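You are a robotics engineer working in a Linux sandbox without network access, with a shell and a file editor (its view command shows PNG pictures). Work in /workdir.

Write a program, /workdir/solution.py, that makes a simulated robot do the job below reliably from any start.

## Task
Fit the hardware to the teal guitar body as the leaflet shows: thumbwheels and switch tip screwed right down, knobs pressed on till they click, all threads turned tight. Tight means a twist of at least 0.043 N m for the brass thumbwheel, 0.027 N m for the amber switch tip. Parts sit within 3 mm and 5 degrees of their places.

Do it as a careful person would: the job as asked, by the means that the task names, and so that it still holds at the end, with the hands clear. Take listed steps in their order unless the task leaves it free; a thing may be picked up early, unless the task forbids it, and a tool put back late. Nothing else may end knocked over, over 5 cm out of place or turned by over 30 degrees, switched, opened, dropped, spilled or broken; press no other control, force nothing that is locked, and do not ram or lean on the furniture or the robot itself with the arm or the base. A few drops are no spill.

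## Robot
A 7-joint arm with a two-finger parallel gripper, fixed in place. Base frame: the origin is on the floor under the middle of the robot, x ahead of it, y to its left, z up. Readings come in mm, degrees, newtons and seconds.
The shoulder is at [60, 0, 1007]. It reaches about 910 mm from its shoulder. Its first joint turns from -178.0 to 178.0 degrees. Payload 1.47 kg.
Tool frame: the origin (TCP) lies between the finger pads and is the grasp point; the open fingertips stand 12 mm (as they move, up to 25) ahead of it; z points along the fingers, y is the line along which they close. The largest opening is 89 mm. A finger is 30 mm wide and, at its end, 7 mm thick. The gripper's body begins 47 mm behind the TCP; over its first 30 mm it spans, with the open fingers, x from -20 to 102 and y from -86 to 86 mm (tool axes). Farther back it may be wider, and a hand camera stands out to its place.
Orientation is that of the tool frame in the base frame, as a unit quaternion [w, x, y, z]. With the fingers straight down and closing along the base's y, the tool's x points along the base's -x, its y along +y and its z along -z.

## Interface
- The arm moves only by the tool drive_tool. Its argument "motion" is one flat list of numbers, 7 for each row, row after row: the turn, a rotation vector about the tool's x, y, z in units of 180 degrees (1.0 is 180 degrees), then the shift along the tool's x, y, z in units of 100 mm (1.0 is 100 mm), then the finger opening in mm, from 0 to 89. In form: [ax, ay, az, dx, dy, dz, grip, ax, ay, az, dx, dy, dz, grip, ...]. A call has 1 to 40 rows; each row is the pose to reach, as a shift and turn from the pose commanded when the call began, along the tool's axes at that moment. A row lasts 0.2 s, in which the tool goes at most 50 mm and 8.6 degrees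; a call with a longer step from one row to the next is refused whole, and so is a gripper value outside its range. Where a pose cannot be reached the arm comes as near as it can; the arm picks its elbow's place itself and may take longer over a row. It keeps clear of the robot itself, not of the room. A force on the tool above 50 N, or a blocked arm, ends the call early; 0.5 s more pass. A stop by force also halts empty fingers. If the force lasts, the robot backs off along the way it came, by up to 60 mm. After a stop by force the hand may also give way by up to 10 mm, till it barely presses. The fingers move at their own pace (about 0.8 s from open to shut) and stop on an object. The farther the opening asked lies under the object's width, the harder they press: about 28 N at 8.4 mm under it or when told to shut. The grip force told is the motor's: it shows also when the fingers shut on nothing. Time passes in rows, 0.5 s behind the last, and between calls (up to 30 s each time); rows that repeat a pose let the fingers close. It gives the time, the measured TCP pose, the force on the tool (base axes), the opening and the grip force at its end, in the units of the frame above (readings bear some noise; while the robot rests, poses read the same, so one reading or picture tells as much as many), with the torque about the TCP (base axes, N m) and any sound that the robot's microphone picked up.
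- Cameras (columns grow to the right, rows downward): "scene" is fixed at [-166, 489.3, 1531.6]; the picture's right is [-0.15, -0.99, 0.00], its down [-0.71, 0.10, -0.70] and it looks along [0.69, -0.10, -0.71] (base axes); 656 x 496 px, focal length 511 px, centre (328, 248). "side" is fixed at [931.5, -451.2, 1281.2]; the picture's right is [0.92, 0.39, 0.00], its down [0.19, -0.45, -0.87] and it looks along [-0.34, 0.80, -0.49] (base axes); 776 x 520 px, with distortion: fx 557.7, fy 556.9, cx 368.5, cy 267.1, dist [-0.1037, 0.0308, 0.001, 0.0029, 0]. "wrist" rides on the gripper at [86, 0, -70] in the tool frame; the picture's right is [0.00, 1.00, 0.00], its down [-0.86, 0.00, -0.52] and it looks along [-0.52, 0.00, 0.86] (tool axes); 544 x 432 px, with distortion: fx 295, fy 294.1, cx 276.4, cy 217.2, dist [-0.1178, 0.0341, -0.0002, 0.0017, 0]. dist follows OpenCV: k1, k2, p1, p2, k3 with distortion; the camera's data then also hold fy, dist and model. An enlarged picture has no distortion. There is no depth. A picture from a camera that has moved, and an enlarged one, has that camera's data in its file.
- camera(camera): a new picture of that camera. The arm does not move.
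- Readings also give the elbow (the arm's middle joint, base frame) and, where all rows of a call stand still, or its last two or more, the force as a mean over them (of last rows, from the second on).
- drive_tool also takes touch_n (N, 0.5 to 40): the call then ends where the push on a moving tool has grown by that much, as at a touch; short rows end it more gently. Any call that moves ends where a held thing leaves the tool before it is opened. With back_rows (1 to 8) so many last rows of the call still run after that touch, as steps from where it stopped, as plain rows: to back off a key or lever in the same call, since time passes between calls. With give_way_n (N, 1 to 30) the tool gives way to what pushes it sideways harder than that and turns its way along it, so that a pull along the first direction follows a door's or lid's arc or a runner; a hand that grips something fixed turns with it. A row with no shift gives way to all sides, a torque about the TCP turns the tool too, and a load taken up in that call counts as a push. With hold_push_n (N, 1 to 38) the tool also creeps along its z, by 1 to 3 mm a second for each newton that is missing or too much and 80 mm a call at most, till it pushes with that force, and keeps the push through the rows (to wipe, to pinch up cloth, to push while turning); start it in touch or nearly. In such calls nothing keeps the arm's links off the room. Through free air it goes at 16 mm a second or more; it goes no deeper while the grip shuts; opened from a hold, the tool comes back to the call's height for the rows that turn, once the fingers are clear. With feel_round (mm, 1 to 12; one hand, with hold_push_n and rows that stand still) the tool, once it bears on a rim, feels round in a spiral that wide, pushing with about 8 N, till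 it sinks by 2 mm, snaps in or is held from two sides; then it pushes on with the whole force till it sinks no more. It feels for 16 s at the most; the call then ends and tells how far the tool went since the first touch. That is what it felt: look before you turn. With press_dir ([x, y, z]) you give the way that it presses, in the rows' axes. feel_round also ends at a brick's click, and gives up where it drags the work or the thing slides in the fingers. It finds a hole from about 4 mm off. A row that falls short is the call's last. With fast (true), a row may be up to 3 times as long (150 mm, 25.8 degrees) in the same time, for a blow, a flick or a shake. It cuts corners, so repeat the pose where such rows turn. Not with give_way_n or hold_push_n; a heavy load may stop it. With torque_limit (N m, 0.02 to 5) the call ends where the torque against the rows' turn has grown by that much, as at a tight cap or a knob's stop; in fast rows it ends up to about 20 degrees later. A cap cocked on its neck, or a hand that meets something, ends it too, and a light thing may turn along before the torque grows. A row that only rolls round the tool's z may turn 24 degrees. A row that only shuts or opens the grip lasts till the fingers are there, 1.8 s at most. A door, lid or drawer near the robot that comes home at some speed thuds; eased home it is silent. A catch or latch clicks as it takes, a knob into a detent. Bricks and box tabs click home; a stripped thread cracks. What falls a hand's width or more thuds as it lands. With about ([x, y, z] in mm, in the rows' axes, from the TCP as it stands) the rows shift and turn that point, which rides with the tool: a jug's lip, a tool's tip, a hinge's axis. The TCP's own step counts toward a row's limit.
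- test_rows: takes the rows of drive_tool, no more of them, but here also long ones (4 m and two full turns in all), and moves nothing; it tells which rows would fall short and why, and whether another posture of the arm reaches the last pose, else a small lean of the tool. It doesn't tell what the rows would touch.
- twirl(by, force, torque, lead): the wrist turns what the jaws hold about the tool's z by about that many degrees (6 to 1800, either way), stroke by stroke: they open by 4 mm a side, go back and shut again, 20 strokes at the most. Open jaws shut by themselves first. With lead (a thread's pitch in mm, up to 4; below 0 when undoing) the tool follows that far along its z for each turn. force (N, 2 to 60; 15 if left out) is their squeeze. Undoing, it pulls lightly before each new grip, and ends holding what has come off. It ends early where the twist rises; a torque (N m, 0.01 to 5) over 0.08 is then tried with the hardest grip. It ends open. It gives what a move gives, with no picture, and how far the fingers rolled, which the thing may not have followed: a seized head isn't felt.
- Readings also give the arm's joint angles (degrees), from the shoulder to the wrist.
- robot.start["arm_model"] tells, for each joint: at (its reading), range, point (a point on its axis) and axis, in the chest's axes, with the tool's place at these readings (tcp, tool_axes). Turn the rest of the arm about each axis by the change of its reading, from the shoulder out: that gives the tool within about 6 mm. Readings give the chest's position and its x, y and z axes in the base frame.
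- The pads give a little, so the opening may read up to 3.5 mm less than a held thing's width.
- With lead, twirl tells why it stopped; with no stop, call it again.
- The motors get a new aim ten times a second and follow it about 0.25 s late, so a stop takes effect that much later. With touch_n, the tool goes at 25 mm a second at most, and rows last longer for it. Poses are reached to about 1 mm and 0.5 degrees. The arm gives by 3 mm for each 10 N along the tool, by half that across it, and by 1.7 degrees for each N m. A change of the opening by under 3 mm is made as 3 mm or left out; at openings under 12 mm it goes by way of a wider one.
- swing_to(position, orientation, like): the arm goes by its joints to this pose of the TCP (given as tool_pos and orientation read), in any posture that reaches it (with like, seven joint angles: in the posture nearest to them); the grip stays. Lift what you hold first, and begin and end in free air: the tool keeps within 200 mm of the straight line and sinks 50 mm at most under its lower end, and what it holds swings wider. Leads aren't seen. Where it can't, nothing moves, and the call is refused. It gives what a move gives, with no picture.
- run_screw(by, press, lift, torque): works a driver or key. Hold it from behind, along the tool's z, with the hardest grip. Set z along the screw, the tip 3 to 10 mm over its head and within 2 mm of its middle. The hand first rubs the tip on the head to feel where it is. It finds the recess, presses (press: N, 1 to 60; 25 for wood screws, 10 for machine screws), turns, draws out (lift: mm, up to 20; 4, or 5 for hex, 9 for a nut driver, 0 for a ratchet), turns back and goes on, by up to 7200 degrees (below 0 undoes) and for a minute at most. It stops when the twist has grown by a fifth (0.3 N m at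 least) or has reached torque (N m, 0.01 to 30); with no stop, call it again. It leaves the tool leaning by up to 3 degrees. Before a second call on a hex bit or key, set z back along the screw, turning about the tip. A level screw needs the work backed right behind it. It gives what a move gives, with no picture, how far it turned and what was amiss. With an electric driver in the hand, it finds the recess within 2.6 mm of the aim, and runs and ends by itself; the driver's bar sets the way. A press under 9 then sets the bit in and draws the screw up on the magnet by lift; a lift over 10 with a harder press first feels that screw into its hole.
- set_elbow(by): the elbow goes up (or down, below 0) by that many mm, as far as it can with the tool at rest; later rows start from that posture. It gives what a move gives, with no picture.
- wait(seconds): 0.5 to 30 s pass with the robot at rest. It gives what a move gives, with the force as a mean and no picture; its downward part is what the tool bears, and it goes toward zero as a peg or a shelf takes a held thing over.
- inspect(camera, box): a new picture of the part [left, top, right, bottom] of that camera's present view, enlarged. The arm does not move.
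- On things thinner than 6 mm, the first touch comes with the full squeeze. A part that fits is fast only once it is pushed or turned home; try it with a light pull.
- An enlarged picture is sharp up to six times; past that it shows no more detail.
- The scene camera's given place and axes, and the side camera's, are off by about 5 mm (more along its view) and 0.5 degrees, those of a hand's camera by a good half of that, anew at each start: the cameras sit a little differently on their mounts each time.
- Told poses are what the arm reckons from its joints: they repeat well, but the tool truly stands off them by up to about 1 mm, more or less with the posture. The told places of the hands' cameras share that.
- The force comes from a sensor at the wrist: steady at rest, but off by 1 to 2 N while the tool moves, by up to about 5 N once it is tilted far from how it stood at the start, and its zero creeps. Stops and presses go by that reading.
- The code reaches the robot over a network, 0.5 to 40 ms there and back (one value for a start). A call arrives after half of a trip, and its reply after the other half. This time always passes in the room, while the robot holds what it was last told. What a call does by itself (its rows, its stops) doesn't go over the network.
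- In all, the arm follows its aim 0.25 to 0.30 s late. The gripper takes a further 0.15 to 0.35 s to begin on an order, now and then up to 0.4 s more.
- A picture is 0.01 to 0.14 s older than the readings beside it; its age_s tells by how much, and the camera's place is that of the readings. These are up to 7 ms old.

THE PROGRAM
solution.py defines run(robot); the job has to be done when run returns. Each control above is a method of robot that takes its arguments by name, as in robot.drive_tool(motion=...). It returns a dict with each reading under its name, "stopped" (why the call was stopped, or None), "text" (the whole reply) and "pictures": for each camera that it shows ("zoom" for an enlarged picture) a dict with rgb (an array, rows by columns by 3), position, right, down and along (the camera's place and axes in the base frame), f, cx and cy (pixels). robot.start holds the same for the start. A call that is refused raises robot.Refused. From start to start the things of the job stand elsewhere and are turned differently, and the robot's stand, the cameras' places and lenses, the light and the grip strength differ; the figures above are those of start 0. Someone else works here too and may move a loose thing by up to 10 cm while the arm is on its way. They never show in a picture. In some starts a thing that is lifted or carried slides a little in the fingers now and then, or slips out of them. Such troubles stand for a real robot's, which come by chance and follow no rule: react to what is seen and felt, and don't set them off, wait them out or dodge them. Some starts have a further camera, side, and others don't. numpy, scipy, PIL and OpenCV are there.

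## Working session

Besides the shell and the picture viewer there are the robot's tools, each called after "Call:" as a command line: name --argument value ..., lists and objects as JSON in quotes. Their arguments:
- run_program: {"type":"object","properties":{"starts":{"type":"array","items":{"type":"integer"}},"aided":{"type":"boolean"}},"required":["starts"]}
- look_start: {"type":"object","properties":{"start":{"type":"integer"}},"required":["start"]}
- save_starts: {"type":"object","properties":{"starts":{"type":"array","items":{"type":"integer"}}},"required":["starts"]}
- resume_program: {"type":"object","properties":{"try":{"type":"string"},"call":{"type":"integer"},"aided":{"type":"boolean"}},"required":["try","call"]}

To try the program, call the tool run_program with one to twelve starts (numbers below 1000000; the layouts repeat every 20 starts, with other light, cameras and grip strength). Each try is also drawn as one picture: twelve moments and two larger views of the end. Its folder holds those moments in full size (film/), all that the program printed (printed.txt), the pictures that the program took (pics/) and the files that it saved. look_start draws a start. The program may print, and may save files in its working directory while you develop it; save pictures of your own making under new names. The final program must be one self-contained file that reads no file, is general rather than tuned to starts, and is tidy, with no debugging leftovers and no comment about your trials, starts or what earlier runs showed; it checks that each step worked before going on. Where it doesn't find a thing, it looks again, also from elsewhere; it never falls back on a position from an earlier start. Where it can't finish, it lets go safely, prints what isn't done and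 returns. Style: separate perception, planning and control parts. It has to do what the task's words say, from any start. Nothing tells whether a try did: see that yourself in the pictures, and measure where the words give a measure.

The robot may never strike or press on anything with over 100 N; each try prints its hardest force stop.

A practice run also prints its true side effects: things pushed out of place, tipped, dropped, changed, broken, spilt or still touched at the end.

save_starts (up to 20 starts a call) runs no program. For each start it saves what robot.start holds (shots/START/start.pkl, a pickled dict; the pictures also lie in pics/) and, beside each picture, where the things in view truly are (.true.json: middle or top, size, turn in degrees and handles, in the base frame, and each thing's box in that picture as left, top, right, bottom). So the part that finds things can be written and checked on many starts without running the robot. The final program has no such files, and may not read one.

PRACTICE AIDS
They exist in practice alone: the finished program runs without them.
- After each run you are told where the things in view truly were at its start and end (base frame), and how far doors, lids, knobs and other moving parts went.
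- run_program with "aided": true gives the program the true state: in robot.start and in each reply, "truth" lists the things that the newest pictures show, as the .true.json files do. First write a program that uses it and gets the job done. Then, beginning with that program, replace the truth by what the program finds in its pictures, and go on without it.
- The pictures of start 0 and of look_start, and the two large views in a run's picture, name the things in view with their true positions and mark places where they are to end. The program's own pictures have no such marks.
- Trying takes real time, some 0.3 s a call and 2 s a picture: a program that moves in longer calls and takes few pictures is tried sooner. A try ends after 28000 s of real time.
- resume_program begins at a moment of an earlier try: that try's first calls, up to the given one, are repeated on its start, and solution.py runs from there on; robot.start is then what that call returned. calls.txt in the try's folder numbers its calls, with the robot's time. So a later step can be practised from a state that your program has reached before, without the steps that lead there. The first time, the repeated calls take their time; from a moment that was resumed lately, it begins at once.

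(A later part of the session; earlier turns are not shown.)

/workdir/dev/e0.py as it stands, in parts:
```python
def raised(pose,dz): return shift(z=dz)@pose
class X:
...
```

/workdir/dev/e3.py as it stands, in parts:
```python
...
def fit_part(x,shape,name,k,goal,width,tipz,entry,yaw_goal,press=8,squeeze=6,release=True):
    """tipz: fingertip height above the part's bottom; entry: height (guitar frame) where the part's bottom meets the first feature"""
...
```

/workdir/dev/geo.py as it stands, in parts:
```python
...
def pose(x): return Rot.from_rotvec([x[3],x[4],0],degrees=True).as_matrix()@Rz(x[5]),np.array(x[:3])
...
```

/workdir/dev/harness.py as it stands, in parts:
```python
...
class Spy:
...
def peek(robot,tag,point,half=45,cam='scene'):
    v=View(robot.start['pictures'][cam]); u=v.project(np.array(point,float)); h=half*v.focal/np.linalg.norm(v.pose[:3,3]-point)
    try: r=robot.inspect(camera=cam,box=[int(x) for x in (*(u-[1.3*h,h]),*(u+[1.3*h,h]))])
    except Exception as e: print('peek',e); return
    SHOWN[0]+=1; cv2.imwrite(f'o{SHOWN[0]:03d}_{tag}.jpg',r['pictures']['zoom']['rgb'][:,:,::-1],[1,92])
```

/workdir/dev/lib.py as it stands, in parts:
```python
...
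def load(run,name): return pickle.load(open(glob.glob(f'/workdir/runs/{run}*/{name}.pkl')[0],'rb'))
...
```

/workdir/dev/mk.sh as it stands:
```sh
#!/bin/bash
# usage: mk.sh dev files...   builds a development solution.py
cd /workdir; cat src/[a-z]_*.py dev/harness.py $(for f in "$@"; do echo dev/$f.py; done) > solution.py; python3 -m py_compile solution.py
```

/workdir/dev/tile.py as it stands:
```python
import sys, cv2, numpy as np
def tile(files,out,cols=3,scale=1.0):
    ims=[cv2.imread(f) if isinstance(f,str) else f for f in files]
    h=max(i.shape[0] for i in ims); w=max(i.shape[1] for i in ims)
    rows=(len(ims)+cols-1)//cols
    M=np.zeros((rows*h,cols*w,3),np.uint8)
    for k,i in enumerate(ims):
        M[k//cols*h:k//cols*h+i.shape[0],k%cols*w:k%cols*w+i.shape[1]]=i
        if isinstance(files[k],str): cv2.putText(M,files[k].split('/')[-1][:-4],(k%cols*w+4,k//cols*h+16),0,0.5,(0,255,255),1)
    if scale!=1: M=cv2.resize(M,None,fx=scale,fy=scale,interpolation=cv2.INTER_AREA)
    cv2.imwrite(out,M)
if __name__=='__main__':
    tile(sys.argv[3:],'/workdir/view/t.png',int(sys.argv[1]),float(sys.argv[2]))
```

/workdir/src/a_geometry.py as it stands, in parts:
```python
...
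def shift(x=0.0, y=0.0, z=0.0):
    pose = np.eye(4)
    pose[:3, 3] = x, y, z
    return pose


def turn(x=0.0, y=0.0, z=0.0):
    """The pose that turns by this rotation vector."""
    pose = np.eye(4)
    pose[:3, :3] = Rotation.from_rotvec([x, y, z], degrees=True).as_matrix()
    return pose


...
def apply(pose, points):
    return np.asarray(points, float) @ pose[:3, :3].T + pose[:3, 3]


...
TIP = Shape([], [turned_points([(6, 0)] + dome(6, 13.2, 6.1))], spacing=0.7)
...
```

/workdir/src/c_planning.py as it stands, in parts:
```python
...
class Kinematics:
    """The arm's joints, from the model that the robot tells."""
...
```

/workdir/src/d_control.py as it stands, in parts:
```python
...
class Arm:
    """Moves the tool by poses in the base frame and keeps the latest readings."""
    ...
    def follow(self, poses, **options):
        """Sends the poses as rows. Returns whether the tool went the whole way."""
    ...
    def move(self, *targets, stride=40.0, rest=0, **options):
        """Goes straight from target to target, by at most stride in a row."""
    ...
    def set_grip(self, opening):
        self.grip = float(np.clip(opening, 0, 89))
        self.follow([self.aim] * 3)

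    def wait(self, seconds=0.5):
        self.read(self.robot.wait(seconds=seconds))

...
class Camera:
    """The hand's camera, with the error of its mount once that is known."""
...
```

```bash
cd /workdir; cat runs/008_start4/printed.txt | sed 's/\["stopped.*/STOP/' | cut -c1-170 | sed -n '24,200p' | grep -v "drive 2r g[0-9.]* t" | head -110; ls runs/008_start4
```

```text
black bridge pickup H [-0.01  0.64 42.6 ]
   [39] drive 3r g32.0 t51.3 p[489.0,-411.1,790.2] F[-0.2,-0.3,-0.2] T[0.08,-0.03,0.0] w38.2/26.9 q[-38,36,-6,96,6,48,-47]  
   [40] wait seconds=0.5 t52.4 p[489.0,-411.1,790.2] F[0.0,-0.6,-0.1] T[0.06,0.01,0.0] w38.2/27.5 q[-38,36,-6,97,6,48,-47]  
   [41] drive 3r g32.0 t53.5 p[488.8,-411.1,802.5] F[0.1,-0.3,-1.4] T[0.04,0.01,0.01] w38.2/27.7 q[-38,35,-7,96,5,49,-47]  
   [42] drive 13r g32.0 t56.6 p[420.6,-109.3,836.7] F[0.1,-0.3,-1.1] T[0.04,0.0,0.01] w38.2/27.3 q[-20,-5,3,147,1,38,-19]  
inhand [-0.59  1.45 42.44] [ 0.8  -0.58  0.15 -0.19 -0.22 -0.42] 0.86 288
guitar [ 0.02 -0.15  0.17 -0.   -0.   -0.  ] 0.64 109
T [ 420.44 -109.4   824.62]
   [49] wait seconds=0.5 t61.6 p[420.4,-108.9,826.1] F[0.2,-0.4,-1.2] T[0.05,0.01,0.0] w38.2/27.0 q[-20,-4,3,147,1,36,-19]  
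   [50] drive 13r g32.0 touch_n=8 t64.2 p[420.3,-109.6,812.2] F[-0.1,-0.3,0.9] T[0.06,0.08,0.01] w38.2/27.1 q[-20,-1,3,148,1,34,-19] STOP
   [51] wait seconds=0.5 t65.2 p[419.9,-108.9,812.5] F[0.2,-1.0,0.2] T[0.03,0.06,0.01] w38.2/27.0 q[-20,-2,3,148,1,33,-19]  
black bridge pickup bottom at [ -0.52  -0.62 -12.12]
   [53] drive 3r g48.0 t66.8 p[419.8,-109.0,812.5] F[0.0,-0.4,0.1] T[0.04,0.0,-0.01] w48.2/0.1 q[-20,-2,3,148,1,33,-20]  
black bridge pickup ends at [ -0.45   0.03 -12.31   0.02  -0.19   0.  ] 0.8037974683544303
   [56] drive 13r g59.0 t71.4 p[368.6,-409.7,795.4] F[0.1,-0.3,0.0] T[0.05,0.01,0.01] w59.0/0.0 q[-40,23,-14,118,9,40,-59]  
measure [ 369.68 -411.12  749.09   -0.     -0.02  -90.15] [ 1.12 -0.32  1.09  0.01 -0.01 -0.15] 0.96 481
ring H [ 0.27 -0.88 24.8 ]
   [62] drive 3r g41.0 t77.2 p[369.3,-411.6,774.0] F[0.0,-0.3,0.3] T[0.04,-0.02,0.01] w47.2/24.9 q[-40,26,-14,118,9,37,-59]  
   [63] wait seconds=0.5 t78.2 p[369.3,-411.6,774.0] F[0.0,-0.3,0.1] T[0.04,-0.01,0.01] w47.2/24.0 q[-40,26,-14,118,9,37,-59]  
   [64] drive 4r g41.0 t79.6 p[369.3,-411.2,785.9] F[0.1,-0.3,-0.2] T[0.04,0.0,0.0] w47.2/24.1 q[-40,24,-14,118,9,39,-59]  
   [65] drive 15r g41.0 t83.1 p[419.3,-110.9,830.7] F[-0.1,-0.4,-0.1] T[0.04,-0.03,0.0] w47.2/23.8 q[-18,-4,1,147,0,37,-18]  
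inhand [ 0.24  0.87 24.72] [ 1.75 -0.03  0.09 -0.04 -0.16 -0.46] 0.94 453
guitar [ 0.1   0.05  0.21 -0.   -0.   -0.01] 0.59 227
T [ 420.18 -109.62  818.93]
   [71] wait seconds=0.5 t87.2 p[420.3,-109.9,820.8] F[-0.1,0.0,0.1] T[0.06,-0.01,0.04] w47.2/24.3 q[-18,-2,1,147,-1,36,-18]  
   [72] drive 10r g41.0 touch_n=8 t89.8 p[420.4,-110.3,807.8] F[0.3,-0.6,0.5] T[0.09,0.01,0.0] w47.2/23.6 q[-18,0,1,148,-1,33,-18] STOP
   [73] wait seconds=0.5 t90.8 p[420.3,-110.2,807.8] F[0.1,-0.5,0.1] T[0.08,-0.01,0.01] w47.2/23.8 q[-18,0,1,148,-1,33,-18]  
ring bottom at [0.57 0.04 0.87]
   [75] drive 3r g57.0 t92.4 p[420.3,-110.2,807.8] F[0.1,-0.4,0.1] T[0.06,-0.01,0.01] w57.2/0.0 q[-18,0,1,148,-1,33,-18]  
   [76] drive 3r g57.0 t93.5 p[419.4,-109.8,847.7] F[0.2,-0.3,0.0] T[0.03,0.01,0.0] w57.2/0.1 q[-17,-7,1,146,0,41,-18]  
ring ends at [ 0.67  0.27  1.48  0.12  0.07 -0.07] 0.7879417879417879
   [78] drive 17r g30.0 t97.6 p[522.5,223.2,803.3] F[0.1,-0.3,-0.1] T[0.03,0.0,-0.01] w29.9/0.0 q[7,23,19,118,-11,41,-59]  
measure [524.31 220.1  748.64  -0.1    0.05   2.89] [ 0.21 -1.91  0.64 -0.1   0.05 -0.11] 0.96 246
tailpiece H [ 0.24  0.16 28.75]
   [84] drive 3r g12.0 t103.9 p[524.3,219.8,777.6] F[0.2,-0.7,0.5] T[0.11,-0.02,0.0] w18.0/22.2 q[8,26,18,118,-13,38,-59]  
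   [85] wait seconds=0.5 t104.9 p[524.3,219.8,777.6] F[0.2,-0.7,0.5] T[0.1,-0.02,-0.01] w18.0/22.8 q[8,26,18,118,-13,38,-59]  
   [86] drive 3r g12.0 t106.0 p[524.4,220.4,788.7] F[0.1,-0.3,-1.1] T[0.03,0.0,0.02] w18.0/23.2 q[7,25,19,118,-12,40,-59]  
   [87] drive 18r g12.0 t110.2 p[416.0,-8.0,842.9] F[0.0,-0.4,-0.9] T[0.04,-0.01,0.01] w18.0/22.5 q[-9,-10,8,150,2,40,-4]  
inhand [ 1.14  0.83 28.85] [ 0.67  0.9  -0.09  0.21  0.85 -0.  ] 0.87 201
guitar [ 0.35 -0.52  0.06  0.    0.   -0.02] 0.66 161
T [416.03  -7.55 831.5 ]
   [94] wait seconds=0.5 t115.2 p[415.9,-8.0,833.4] F[0.1,-0.3,-0.9] T[0.03,0.0,0.01] w18.0/23.6 q[-10,-8,9,151,0,38,-2]  
   [95] drive 13r g12.0 touch_n=8 t118.2 p[416.6,-7.2,814.4] F[-0.4,-0.5,0.1] T[0.06,-0.04,-0.01] w18.0/22.9 q[-10,-5,9,151,0,34,-2] STOP
   [96] wait seconds=0.5 t119.2 p[416.6,-7.2,814.4] F[0.0,-0.5,-0.1] T[0.06,-0.01,0.0] w18.0/23.2 q[-10,-5,9,151,0,34,-2]  
tailpiece bottom at [-102.4     0.55    3.9 ]
   [98] drive 3r g28.0 t120.8 p[416.6,-7.2,814.4] F[0.1,-0.3,-0.2] T[0.05,-0.01,0.0] w28.4/0.0 q[-10,-5,9,151,0,34,-2]  
tailpiece ends at [-102.25    0.74    3.47   -0.01   -0.13    0.18] 0.9024390243902439
   [101] drive 11r g44.0 t125.0 p[332.4,212.4,800.5] F[0.3,-0.4,0.0] T[0.07,0.01,0.01] w44.3/0.0 q[6,-6,32,154,5,30,32]  
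measure [329.8  213.55 756.45  -0.47   0.45 -88.24] [-1.66 -2.11  0.45 -0.59 -0.   -1.24] 0.13 314
plate H [-0.46  0.53 25.85]
   [107] drive 3r g26.0 t132.1 p[331.6,214.6,782.8] F[-1.4,0.6,11.3] T[0.13,0.09,-0.01] w33.5/5.3 q[6,-1,33,155,2,26,35]  
   [108] wait seconds=0.5 t133.1 p[331.6,214.6,783.2] F[-0.5,-0.9,10.7] T[0.01,0.07,-0.01] w25.9/0.4 q[6,-1,33,154,2,26,36]  
   [109] drive 4r g26.0 t134.0 p[331.4,214.6,784.1] F[0.2,0.1,1.2] T[0.02,0.03,0.0] w25.2/0.0 q[6,-2,33,154,2,27,35] ['stopped in row 1: the held thing left the tool; the
   [110] drive 18r g26.0 t138.2 p[313.5,-33.5,836.3] F[0.0,-0.4,0.0] T[0.05,-0.01,0.01] w25.6/0.1 q[-23,-33,20,169,14,43,72]  
inhand [-0.57  0.13 25.56] [-0.41 -0.11  0.29  0.55  0.1   0.75] 0.11 228
guitar [-0.39  0.69  0.05 -0.    0.   -0.01] 0.49 130
T [314.19 -33.26 825.16]
   [115] wait seconds=0.5 t141.2 p[314.4,-33.1,827.1] F[0.1,-0.3,0.1] T[0.04,-0.01,0.01] w25.6/0.0 q[-23,-31,20,169,15,41,72]  
   [116] drive 13r g26.0 touch_n=8 t144.3 p[314.3,-33.1,807.1] F[0.2,-0.2,0.1] T[0.02,0.03,0.0] w25.6/0.1 q[-24,-26,20,170,15,35,72] STOP
   [117] wait seconds=0.5 t145.3 p[314.4,-33.1,807.1] F[0.2,-0.2,0.3] T[0.03,0.04,0.0] w25.6/0.0 q[-24,-26,20,171,15,35,72]  
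plate bottom at [ -80.32 -104.7    -0.06]
   [119] drive 3r g42.0 t146.9 p[314.3,-33.1,807.1] F[0.2,-0.2,0.1] T[0.03,0.03,0.0] w41.8/0.0 q[-24,-26,20,171,15,35,72]  
plate ends at [ -80.14 -104.92    0.65    0.05    0.02   89.91] 0.1178343949044586
   [122] drive 17r g31.6 t151.9 p[385.4,214.8,808.8] F[0.1,-0.2,-0.1] T[0.02,0.01,0.01] w31.7/0.0 q[2,2,31,145,-2,34,33]  
measure [386.06 213.44 748.49   0.16  -0.06 -87.82] [1.56 0.01 0.49 0.14 0.06 0.18] 0.96 93
knob H [ 0.47  0.4  30.91]
   [128] drive 3r g13.6 t158.3 p[385.7,213.7,779.4] F[0.0,-0.3,-0.1] T[0.03,-0.03,0.0] w19.4/21.8 q[3,7,30,146,-7,28,36]  
   [129] wait seconds=0.5 t159.3 p[385.7,213.7,779.4] F[0.1,-0.4,-0.2] T[0.05,-0.02,0.0] w19.4/21.6 q[3,7,30,146,-7,28,36]  
   [130] drive 3r g13.6 t160.5 p[386.0,214.1,791.7] F[0.1,-0.5,-0.1] T[0.06,0.01,0.01] w19.4/21.4 q[2,5,30,145,-4,30,34]  
   [131] drive 13r g13.6 t163.6 p[312.6,-33.2,841.7] F[0.1,-0.3,0.0] T[0.05,0.01,0.0] w19.4/21.4 q[-11,-32,4,169,3,44,-12]  
inhand [ 1.03  0.99 30.49] [ 0.59  0.55  0.41  0.26  0.69 -0.05] 0.95 66
guitar [ 0.15 -0.83  0.02 -0.    0.    0.01] 0.94 18
T [311.35 -32.54 829.06]
   [135] wait seconds=0.5 t165.8 p[311.5,-32.7,830.6] F[0.2,-0.4,0.1] T[0.06,0.02,0.01] w19.4/21.8 q[-11,-31,4,170,3,41,-12]  
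   [136] drive 12r g13.6 touch_n=3 t166.9 p[312.0,-32.6,828.8] F[0.5,0.0,0.1] T[0.07,0.0,0.01] w19.4/21.8 q[-11,-30,4,170,3,41,-12] STOP
   [137] wait seconds=0.5 t167.9 p[312.0,-32.7,828.8] F[0.1,-0.4,-0.1] T[0.06,0.01,-0.01] w19.4/21.9 q[-11,-30,4,170,3,41,-12]  
knob bottom at [ -79.71 -104.48   16.74]
calls.txt
film
film.png
fingers.pkl
o001_cal.jpg
o002_cal.jpg
o003_m.jpg
o004_h.jpg
o005_g.jpg
o006_on.jpg
o007_end.jpg
o008_m.jpg
o009_h.jpg
o010_g.jpg
o011_on.jpg
o012_end.jpg
o013_m.jpg
o014_h.jpg
o015_g.jpg
o016_on.jpg
o017_end.jpg
o018_m.jpg
o019_h.jpg
o020_g.jpg
o021_on.jpg
o022_end.jpg
o023_m.jpg
o024_h.jpg
o025_g.jpg
o026_on.jpg
pics
printed.txt
solution.py
state.pkl
```

```bash
cd /workdir/runs/008_start4; python3 ../../dev/tile.py 4 0.8 o003* o004* o005* o007* o009* o010* o012* o014* o015* o018* o024* o026*
```

```text
(no output)
```

View /workdir/view/t.png

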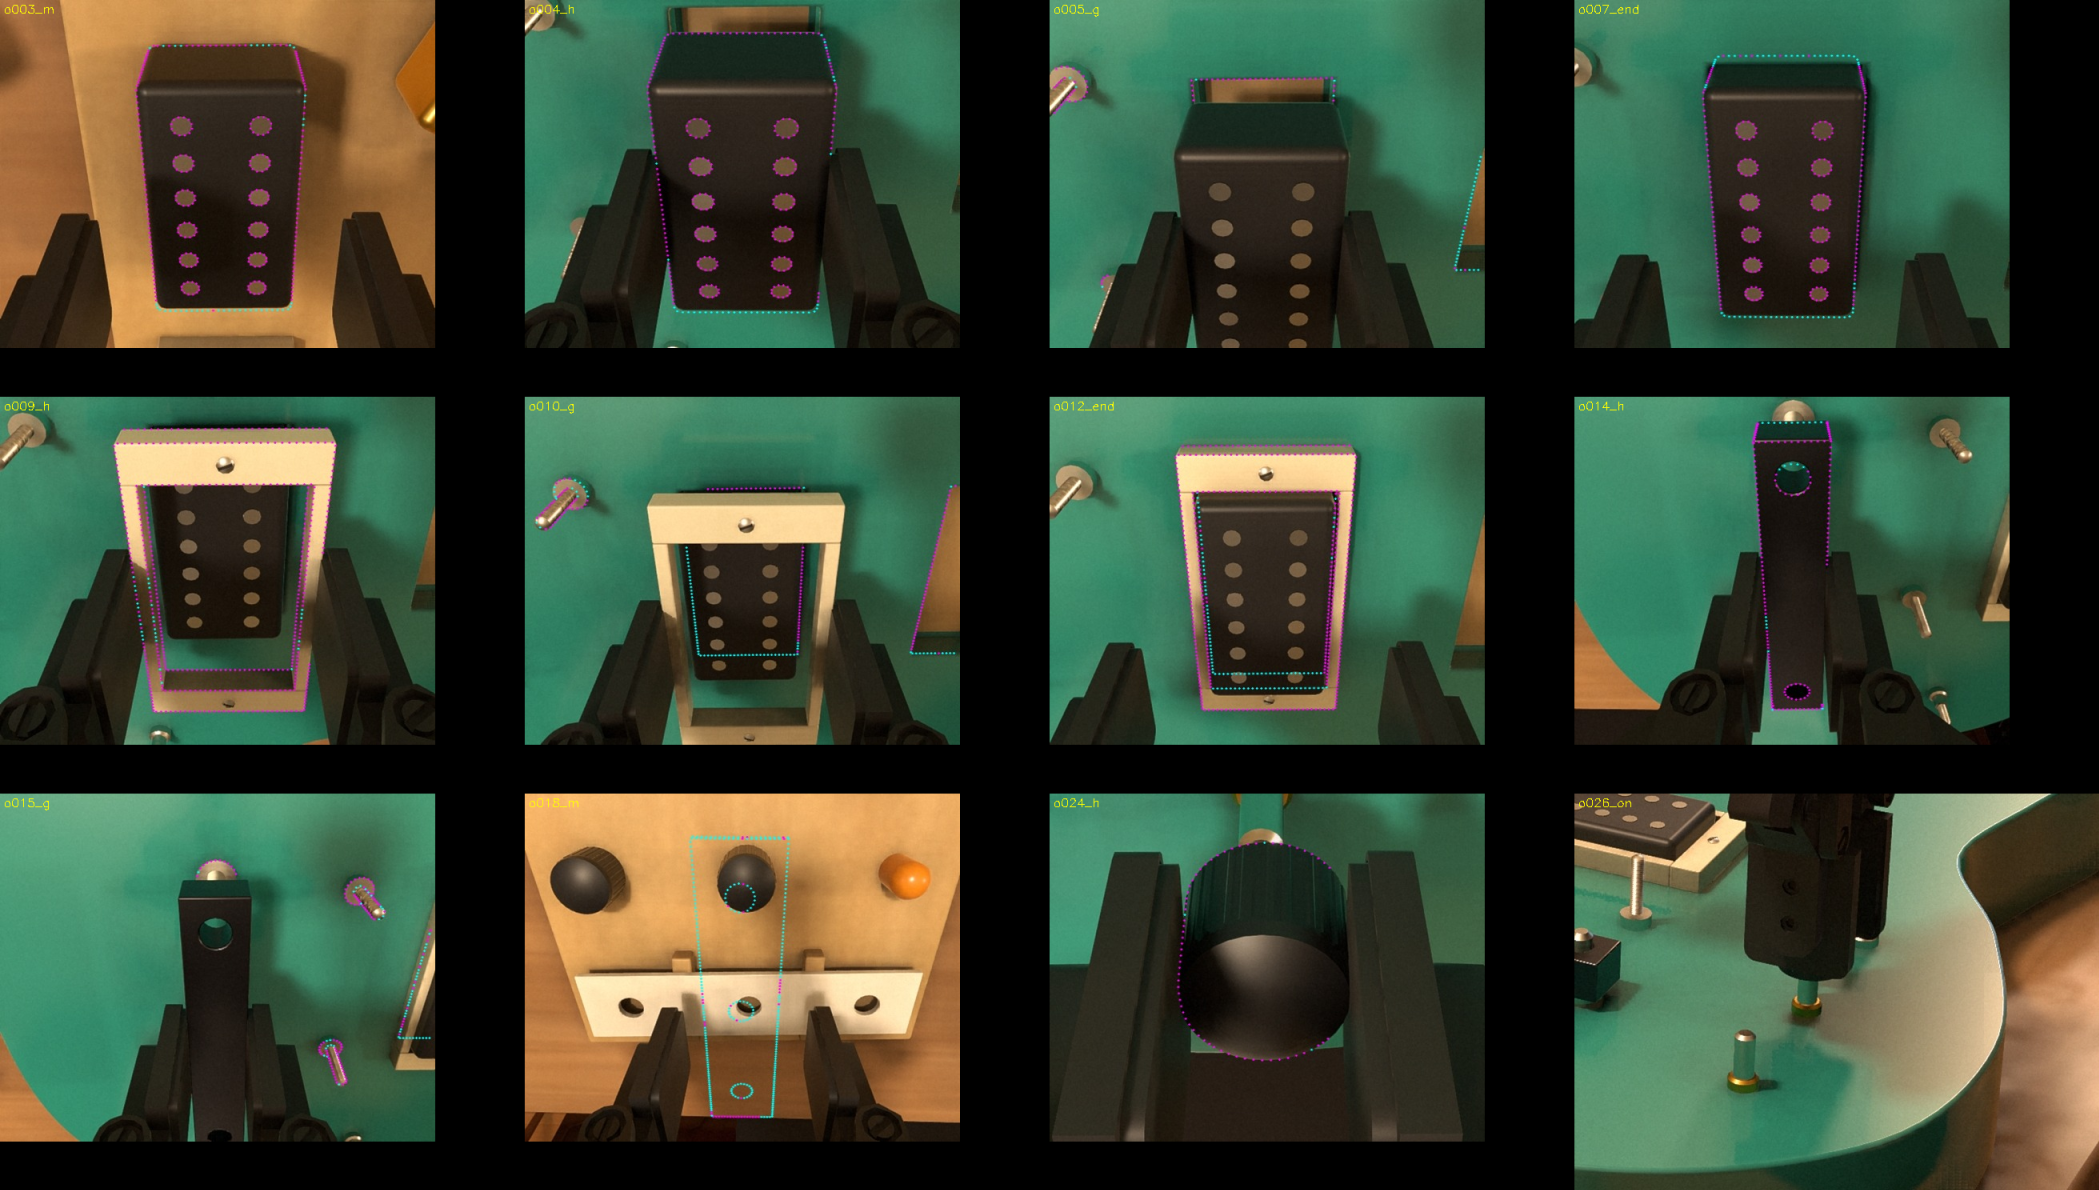

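```bash
cd /workdir; cat > dev/e4.py <<'E'

def load_state(robot,path):
    x=X.__new__(X); x.robot=Spy(robot); x.arm=Arm(x.robot); x.kin=Kinematics(robot.start)
    if 'wrist' not in robot.start['pictures']: robot.start['pictures'].update(robot.camera(camera='wrist')['pictures'])
    robot.start['pictures'].update(robot.camera(camera='scene')['pictures'])
    x.cam=Camera(x.arm); x.G,x.cam.error,x.T,x.yaw=pickle.load(open(path,'rb')); return x
def run(robot):
    x=load_state(robot,'/workdir/runs/008_start4/state.pkl'); a=x.arm; a.grip=13.6; Y=x.yaw+90
    z0=a.pose[2,3]
    for k in range(24):
        a.move(raised(a.aim,-1),rest=2); print('depth',round(a.pose[2,3]-z0,1),a.force)
        if a.force[2]>38: break
    peek(x.robot,'on',apply(x.G,(-80,-105,5)),40)
    a.move(raised(a.pose,0.5)); a.set_grip(30); a.move(raised(a.aim,40))
    peek(x.robot,'on',apply(x.G,(-80,-105,5)),40)
    H=fit_part(x,TIP,'tip',0,shift(-30,-105,8),12,5,18,Y,press=3,release=False)
    z0=a.pose[2,3]
    for k in range(8):
        if k==0:
            a.set_grip(20); a.follow([a.aim@turn(z=-20*j) for j in range(1,7)]); a.set_grip(6)
        for j in range(2):
            a.follow([a.aim@turn(z=15*i) for i in range(1,9)],hold_push_n=3,torque_limit=0.05)
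            if a.reply['stopped']: break
        st=a.reply['stopped']
        a.wait(); print('depth',a.pose[2,3]-z0)
        if st: break
        a.set_grip(20)
        a.follow([a.aim@turn(z=-20*j) for j in range(1,13)]); a.set_grip(6)
    peek(x.robot,'on',apply(x.G,(-30,-105,5)),40)
    for k in range(25):
        if a.joints[6]>165: a.set_grip(20); a.follow([a.aim@turn(z=-20*j) for j in range(1,13)]); a.set_grip(6)
        a.follow([a.aim@turn(z=4)]*3)
    a.set_grip(24); a.move(raised(a.aim,40))
E
sed -i 's/^def run(robot):\n    x=X(robot); a=x.arm; x.calibrate(); x.G//' dev/e3.py; dev/mk.sh e0 e3 e4
```

```text
(no output)
```

Call:
resume_program --try "008_start4" --call 137 --aided true

```text
start 4: the program ran to its end; ended at 312 s after 108 calls; force stops 0; side effects: none; picture: runs/009_start4/film.png
truly, at the start (base frame, mm): teal guitar body middle [421.0, -123.0, 773.0], turned -88.0 degrees; black bridge pickup middle [490.0, -410.0, 761.0], turned -90.0 degrees; cream pickup ring middle [370.0, -410.0, 752.0], turned -90.0 degrees; gold neck pickup middle [536.0, -487.0, 761.0], turned 63.0 degrees; cream pickup ring middle [311.0, -531.0, 750.0], turned -47.0 degrees; six-saddle bridge middle [478.0, 219.0, 755.0], turned 3.0 degrees; black tailpiece middle [524.0, 222.0, 754.0], turned 3.0 degrees; white control plate middle [332.0, 212.0, 757.0], turned -87.0 degrees; brass thumbwheel middle [432.0, 257.0, 757.0], turned -87.0 degrees; black dome knob middle [383.0, 269.0, 757.0], turned -87.0 degrees; brass thumbwheel middle [436.0, 177.0, 757.0], turned -87.0 degrees; black dome knob middle [386.0, 215.0, 757.0], turned -87.0 degrees; amber switch tip middle [389.0, 160.0, 757.0], turned -87.0 degrees; guitar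 hardware leaflet middle [794.0, -158.0, 873.0], turned -84.0 degrees; pickup board middle [430.0, -450.0, 744.0], turned -90.0 degrees
truly, at the end (base frame, mm): teal guitar body middle [420.0, -124.0, 773.0], turned -88.0 degrees; black bridge pickup middle [420.0, -110.0, 783.0], turned -88.0 degrees; cream pickup ring middle [420.0, -110.0, 786.0], turned -88.0 degrees; gold neck pickup middle [536.0, -487.0, 761.0], turned 63.0 degrees; cream pickup ring middle [310.0, -531.0, 750.0], turned -47.0 degrees; six-saddle bridge middle [478.0, 219.0, 755.0], turned 3.0 degrees; black tailpiece middle [418.0, -8.0, 791.0], turned -88.0 degrees; white control plate middle [333.0, 212.0, 757.0], turned -87.0 degrees; brass thumbwheel middle [432.0, 257.0, 757.0], turned -87.0 degrees; black dome knob middle [383.0, 270.0, 757.0], turned -87.0 degrees; brass thumbwheel middle [436.0, 177.0, 757.0], turned -87.0 degrees; black dome knob middle [313.0, -33.0, 796.0], turned -85.0 degrees; amber switch tip middle [314.0, -83.0, 799.0], turned -87.0 degrees; hardware board middle [422.0, 216.0, 750.0], turned -87.0 degrees; pickup board middle [430.0, -450.0, 744.0], turned -90.0 degrees
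4,-3,169,-2,35,9]  
   [87] drive 3r g6.0 t290.4 p[314.0,-83.0,816.1] F[0.1,-0.7,0.1] T[0.02,-0.01,0.13] w11.9/27.8 q[-16,-24,-2,168,-2,36,12]  
   [88] drive 3r g6.0 t291.5 p[314.0,-83.0,816.1] F[-0.1,-0.2,0.3] T[0.01,0.05,0.12] w12.2/28.3 q[-17,-24,-1,168,-1,36,16]  
   [89] drive 3r g6.0 t292.7 p[314.1,-83.0,816.1] F[0.0,-0.4,0.1] T[0.04,-0.03,0.14] w12.2/27.6 q[-18,-24,-1,168,-1,36,20]  
   [90] drive 3r g6.0 t293.8 p[314.0,-83.0,816.1] F[-0.2,-0.2,0.1] T[0.02,0.0,0.09] w12.2/28.0 q[-18,-24,0,168,0,36,23]  
   [91] drive 3r g6.0 t295.0 p[314.1,-83.0,816.1] F[0.0,-0.2,0.1] T[0.04,-0.06,0.07] w12.2/27.7 q[-19,-24,1,168,0,36,27]  
   [92] drive 3r g6.0 t296.1 p[314.0,-83.0,816.1] F[-0.4,-0.2,0.3] T[0.03,-0.04,0.08] w12.2/28.4 q[-20,-24,2,168,1,36,30]  
   [93] drive 3r g6.0 t297.2 p[314.0,-83.1,816.1] F[0.1,-0.2,0.1] T[-0.01,0.0,0.08] w11.9/28.1 q[-20,-24,3,168,2,36,34]  
   [94] drive 3r g6.0 t298.4 p[314.0,-83.0,816.0] F[-0.2,-0.1,0.2] T[0.02,-0.01,0.02] w11.9/27.8 q[-21,-24,3,168,2,36,38]  
   [95] drive 3r g6.0 t299.6 p[314.0,-83.0,816.0] F[0.2,-0.2,0.1] T[0.08,0.0,0.01] w11.9/27.9 q[-22,-24,4,168,3,36,41]  
   [96] drive 3r g6.0 t300.7 p[314.0,-83.1,816.0] F[0.1,-0.6,0.1] T[0.06,-0.02,0.09] w11.9/27.7 q[-22,-24,5,168,4,36,45]  
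   [97] drive 3r g6.0 t301.9 p[314.0,-83.0,816.0] F[-0.4,0.0,0.1] T[0.02,-0.06,0.12] w11.9/27.6 q[-23,-24,6,168,4,36,48]  
   [98] drive 3r g6.0 t303.0 p[313.9,-83.0,816.0] F[-0.4,-0.2,0.0] T[0.0,-0.01,0.17] w11.9/27.7 q[-24,-24,7,169,5,36,52]  
   [99] drive 3r g6.0 t304.1 p[313.9,-83.1,816.0] F[-0.1,-0.6,0.1] T[0.02,-0.03,0.14] w11.9/28.0 q[-24,-24,7,168,5,36,55]  
   [100] drive 3r g6.0 t305.3 p[313.9,-82.9,816.0] F[-0.2,0.1,0.2] T[0.05,-0.03,0.12] w12.2/27.9 q[-25,-24,8,169,6,36,59]  
   [101] drive 3r g6.0 t306.4 p[313.9,-82.9,816.0] F[-0.3,-0.4,0.2] T[0.02,-0.02,0.13] w12.2/28.3 q[-26,-24,9,169,6,36,63]  
   [102] drive 3r g6.0 t307.6 p[313.9,-82.9,816.0] F[-0.1,-0.3,0.0] T[0.05,-0.01,0.12] w12.2/27.8 q[-26,-24,10,169,7,36,66]  
   [103] drive 3r g6.0 t308.7 p[313.9,-82.8,816.0] F[0.2,0.0,0.2] T[0.05,0.02,0.08] w12.2/28.0 q[-27,-25,11,169,7,36,70]  
   [104] drive 3r g6.0 t309.9 p[313.9,-82.9,816.0] F[-0.2,-0.3,0.0] T[0.01,-0.04,0.07] w11.9/28.2 q[-28,-24,12,168,8,36,74]  
   [105] drive 3r g24.0 t311.4 p[314.0,-82.9,816.0] F[-0.1,-0.3,0.1] T[0.03,-0.03,0.0] w24.5/0.0 q[-28,-24,12,168,8,36,74]  
   [106] drive 1r g24.0 t312.2 p[313.8,-82.5,855.9] F[-0.1,-0.5,0.0] T[0.05,-0.04,-0.01] w24.5/0.1 q[-27,-33,11,166,8,46,74]
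```

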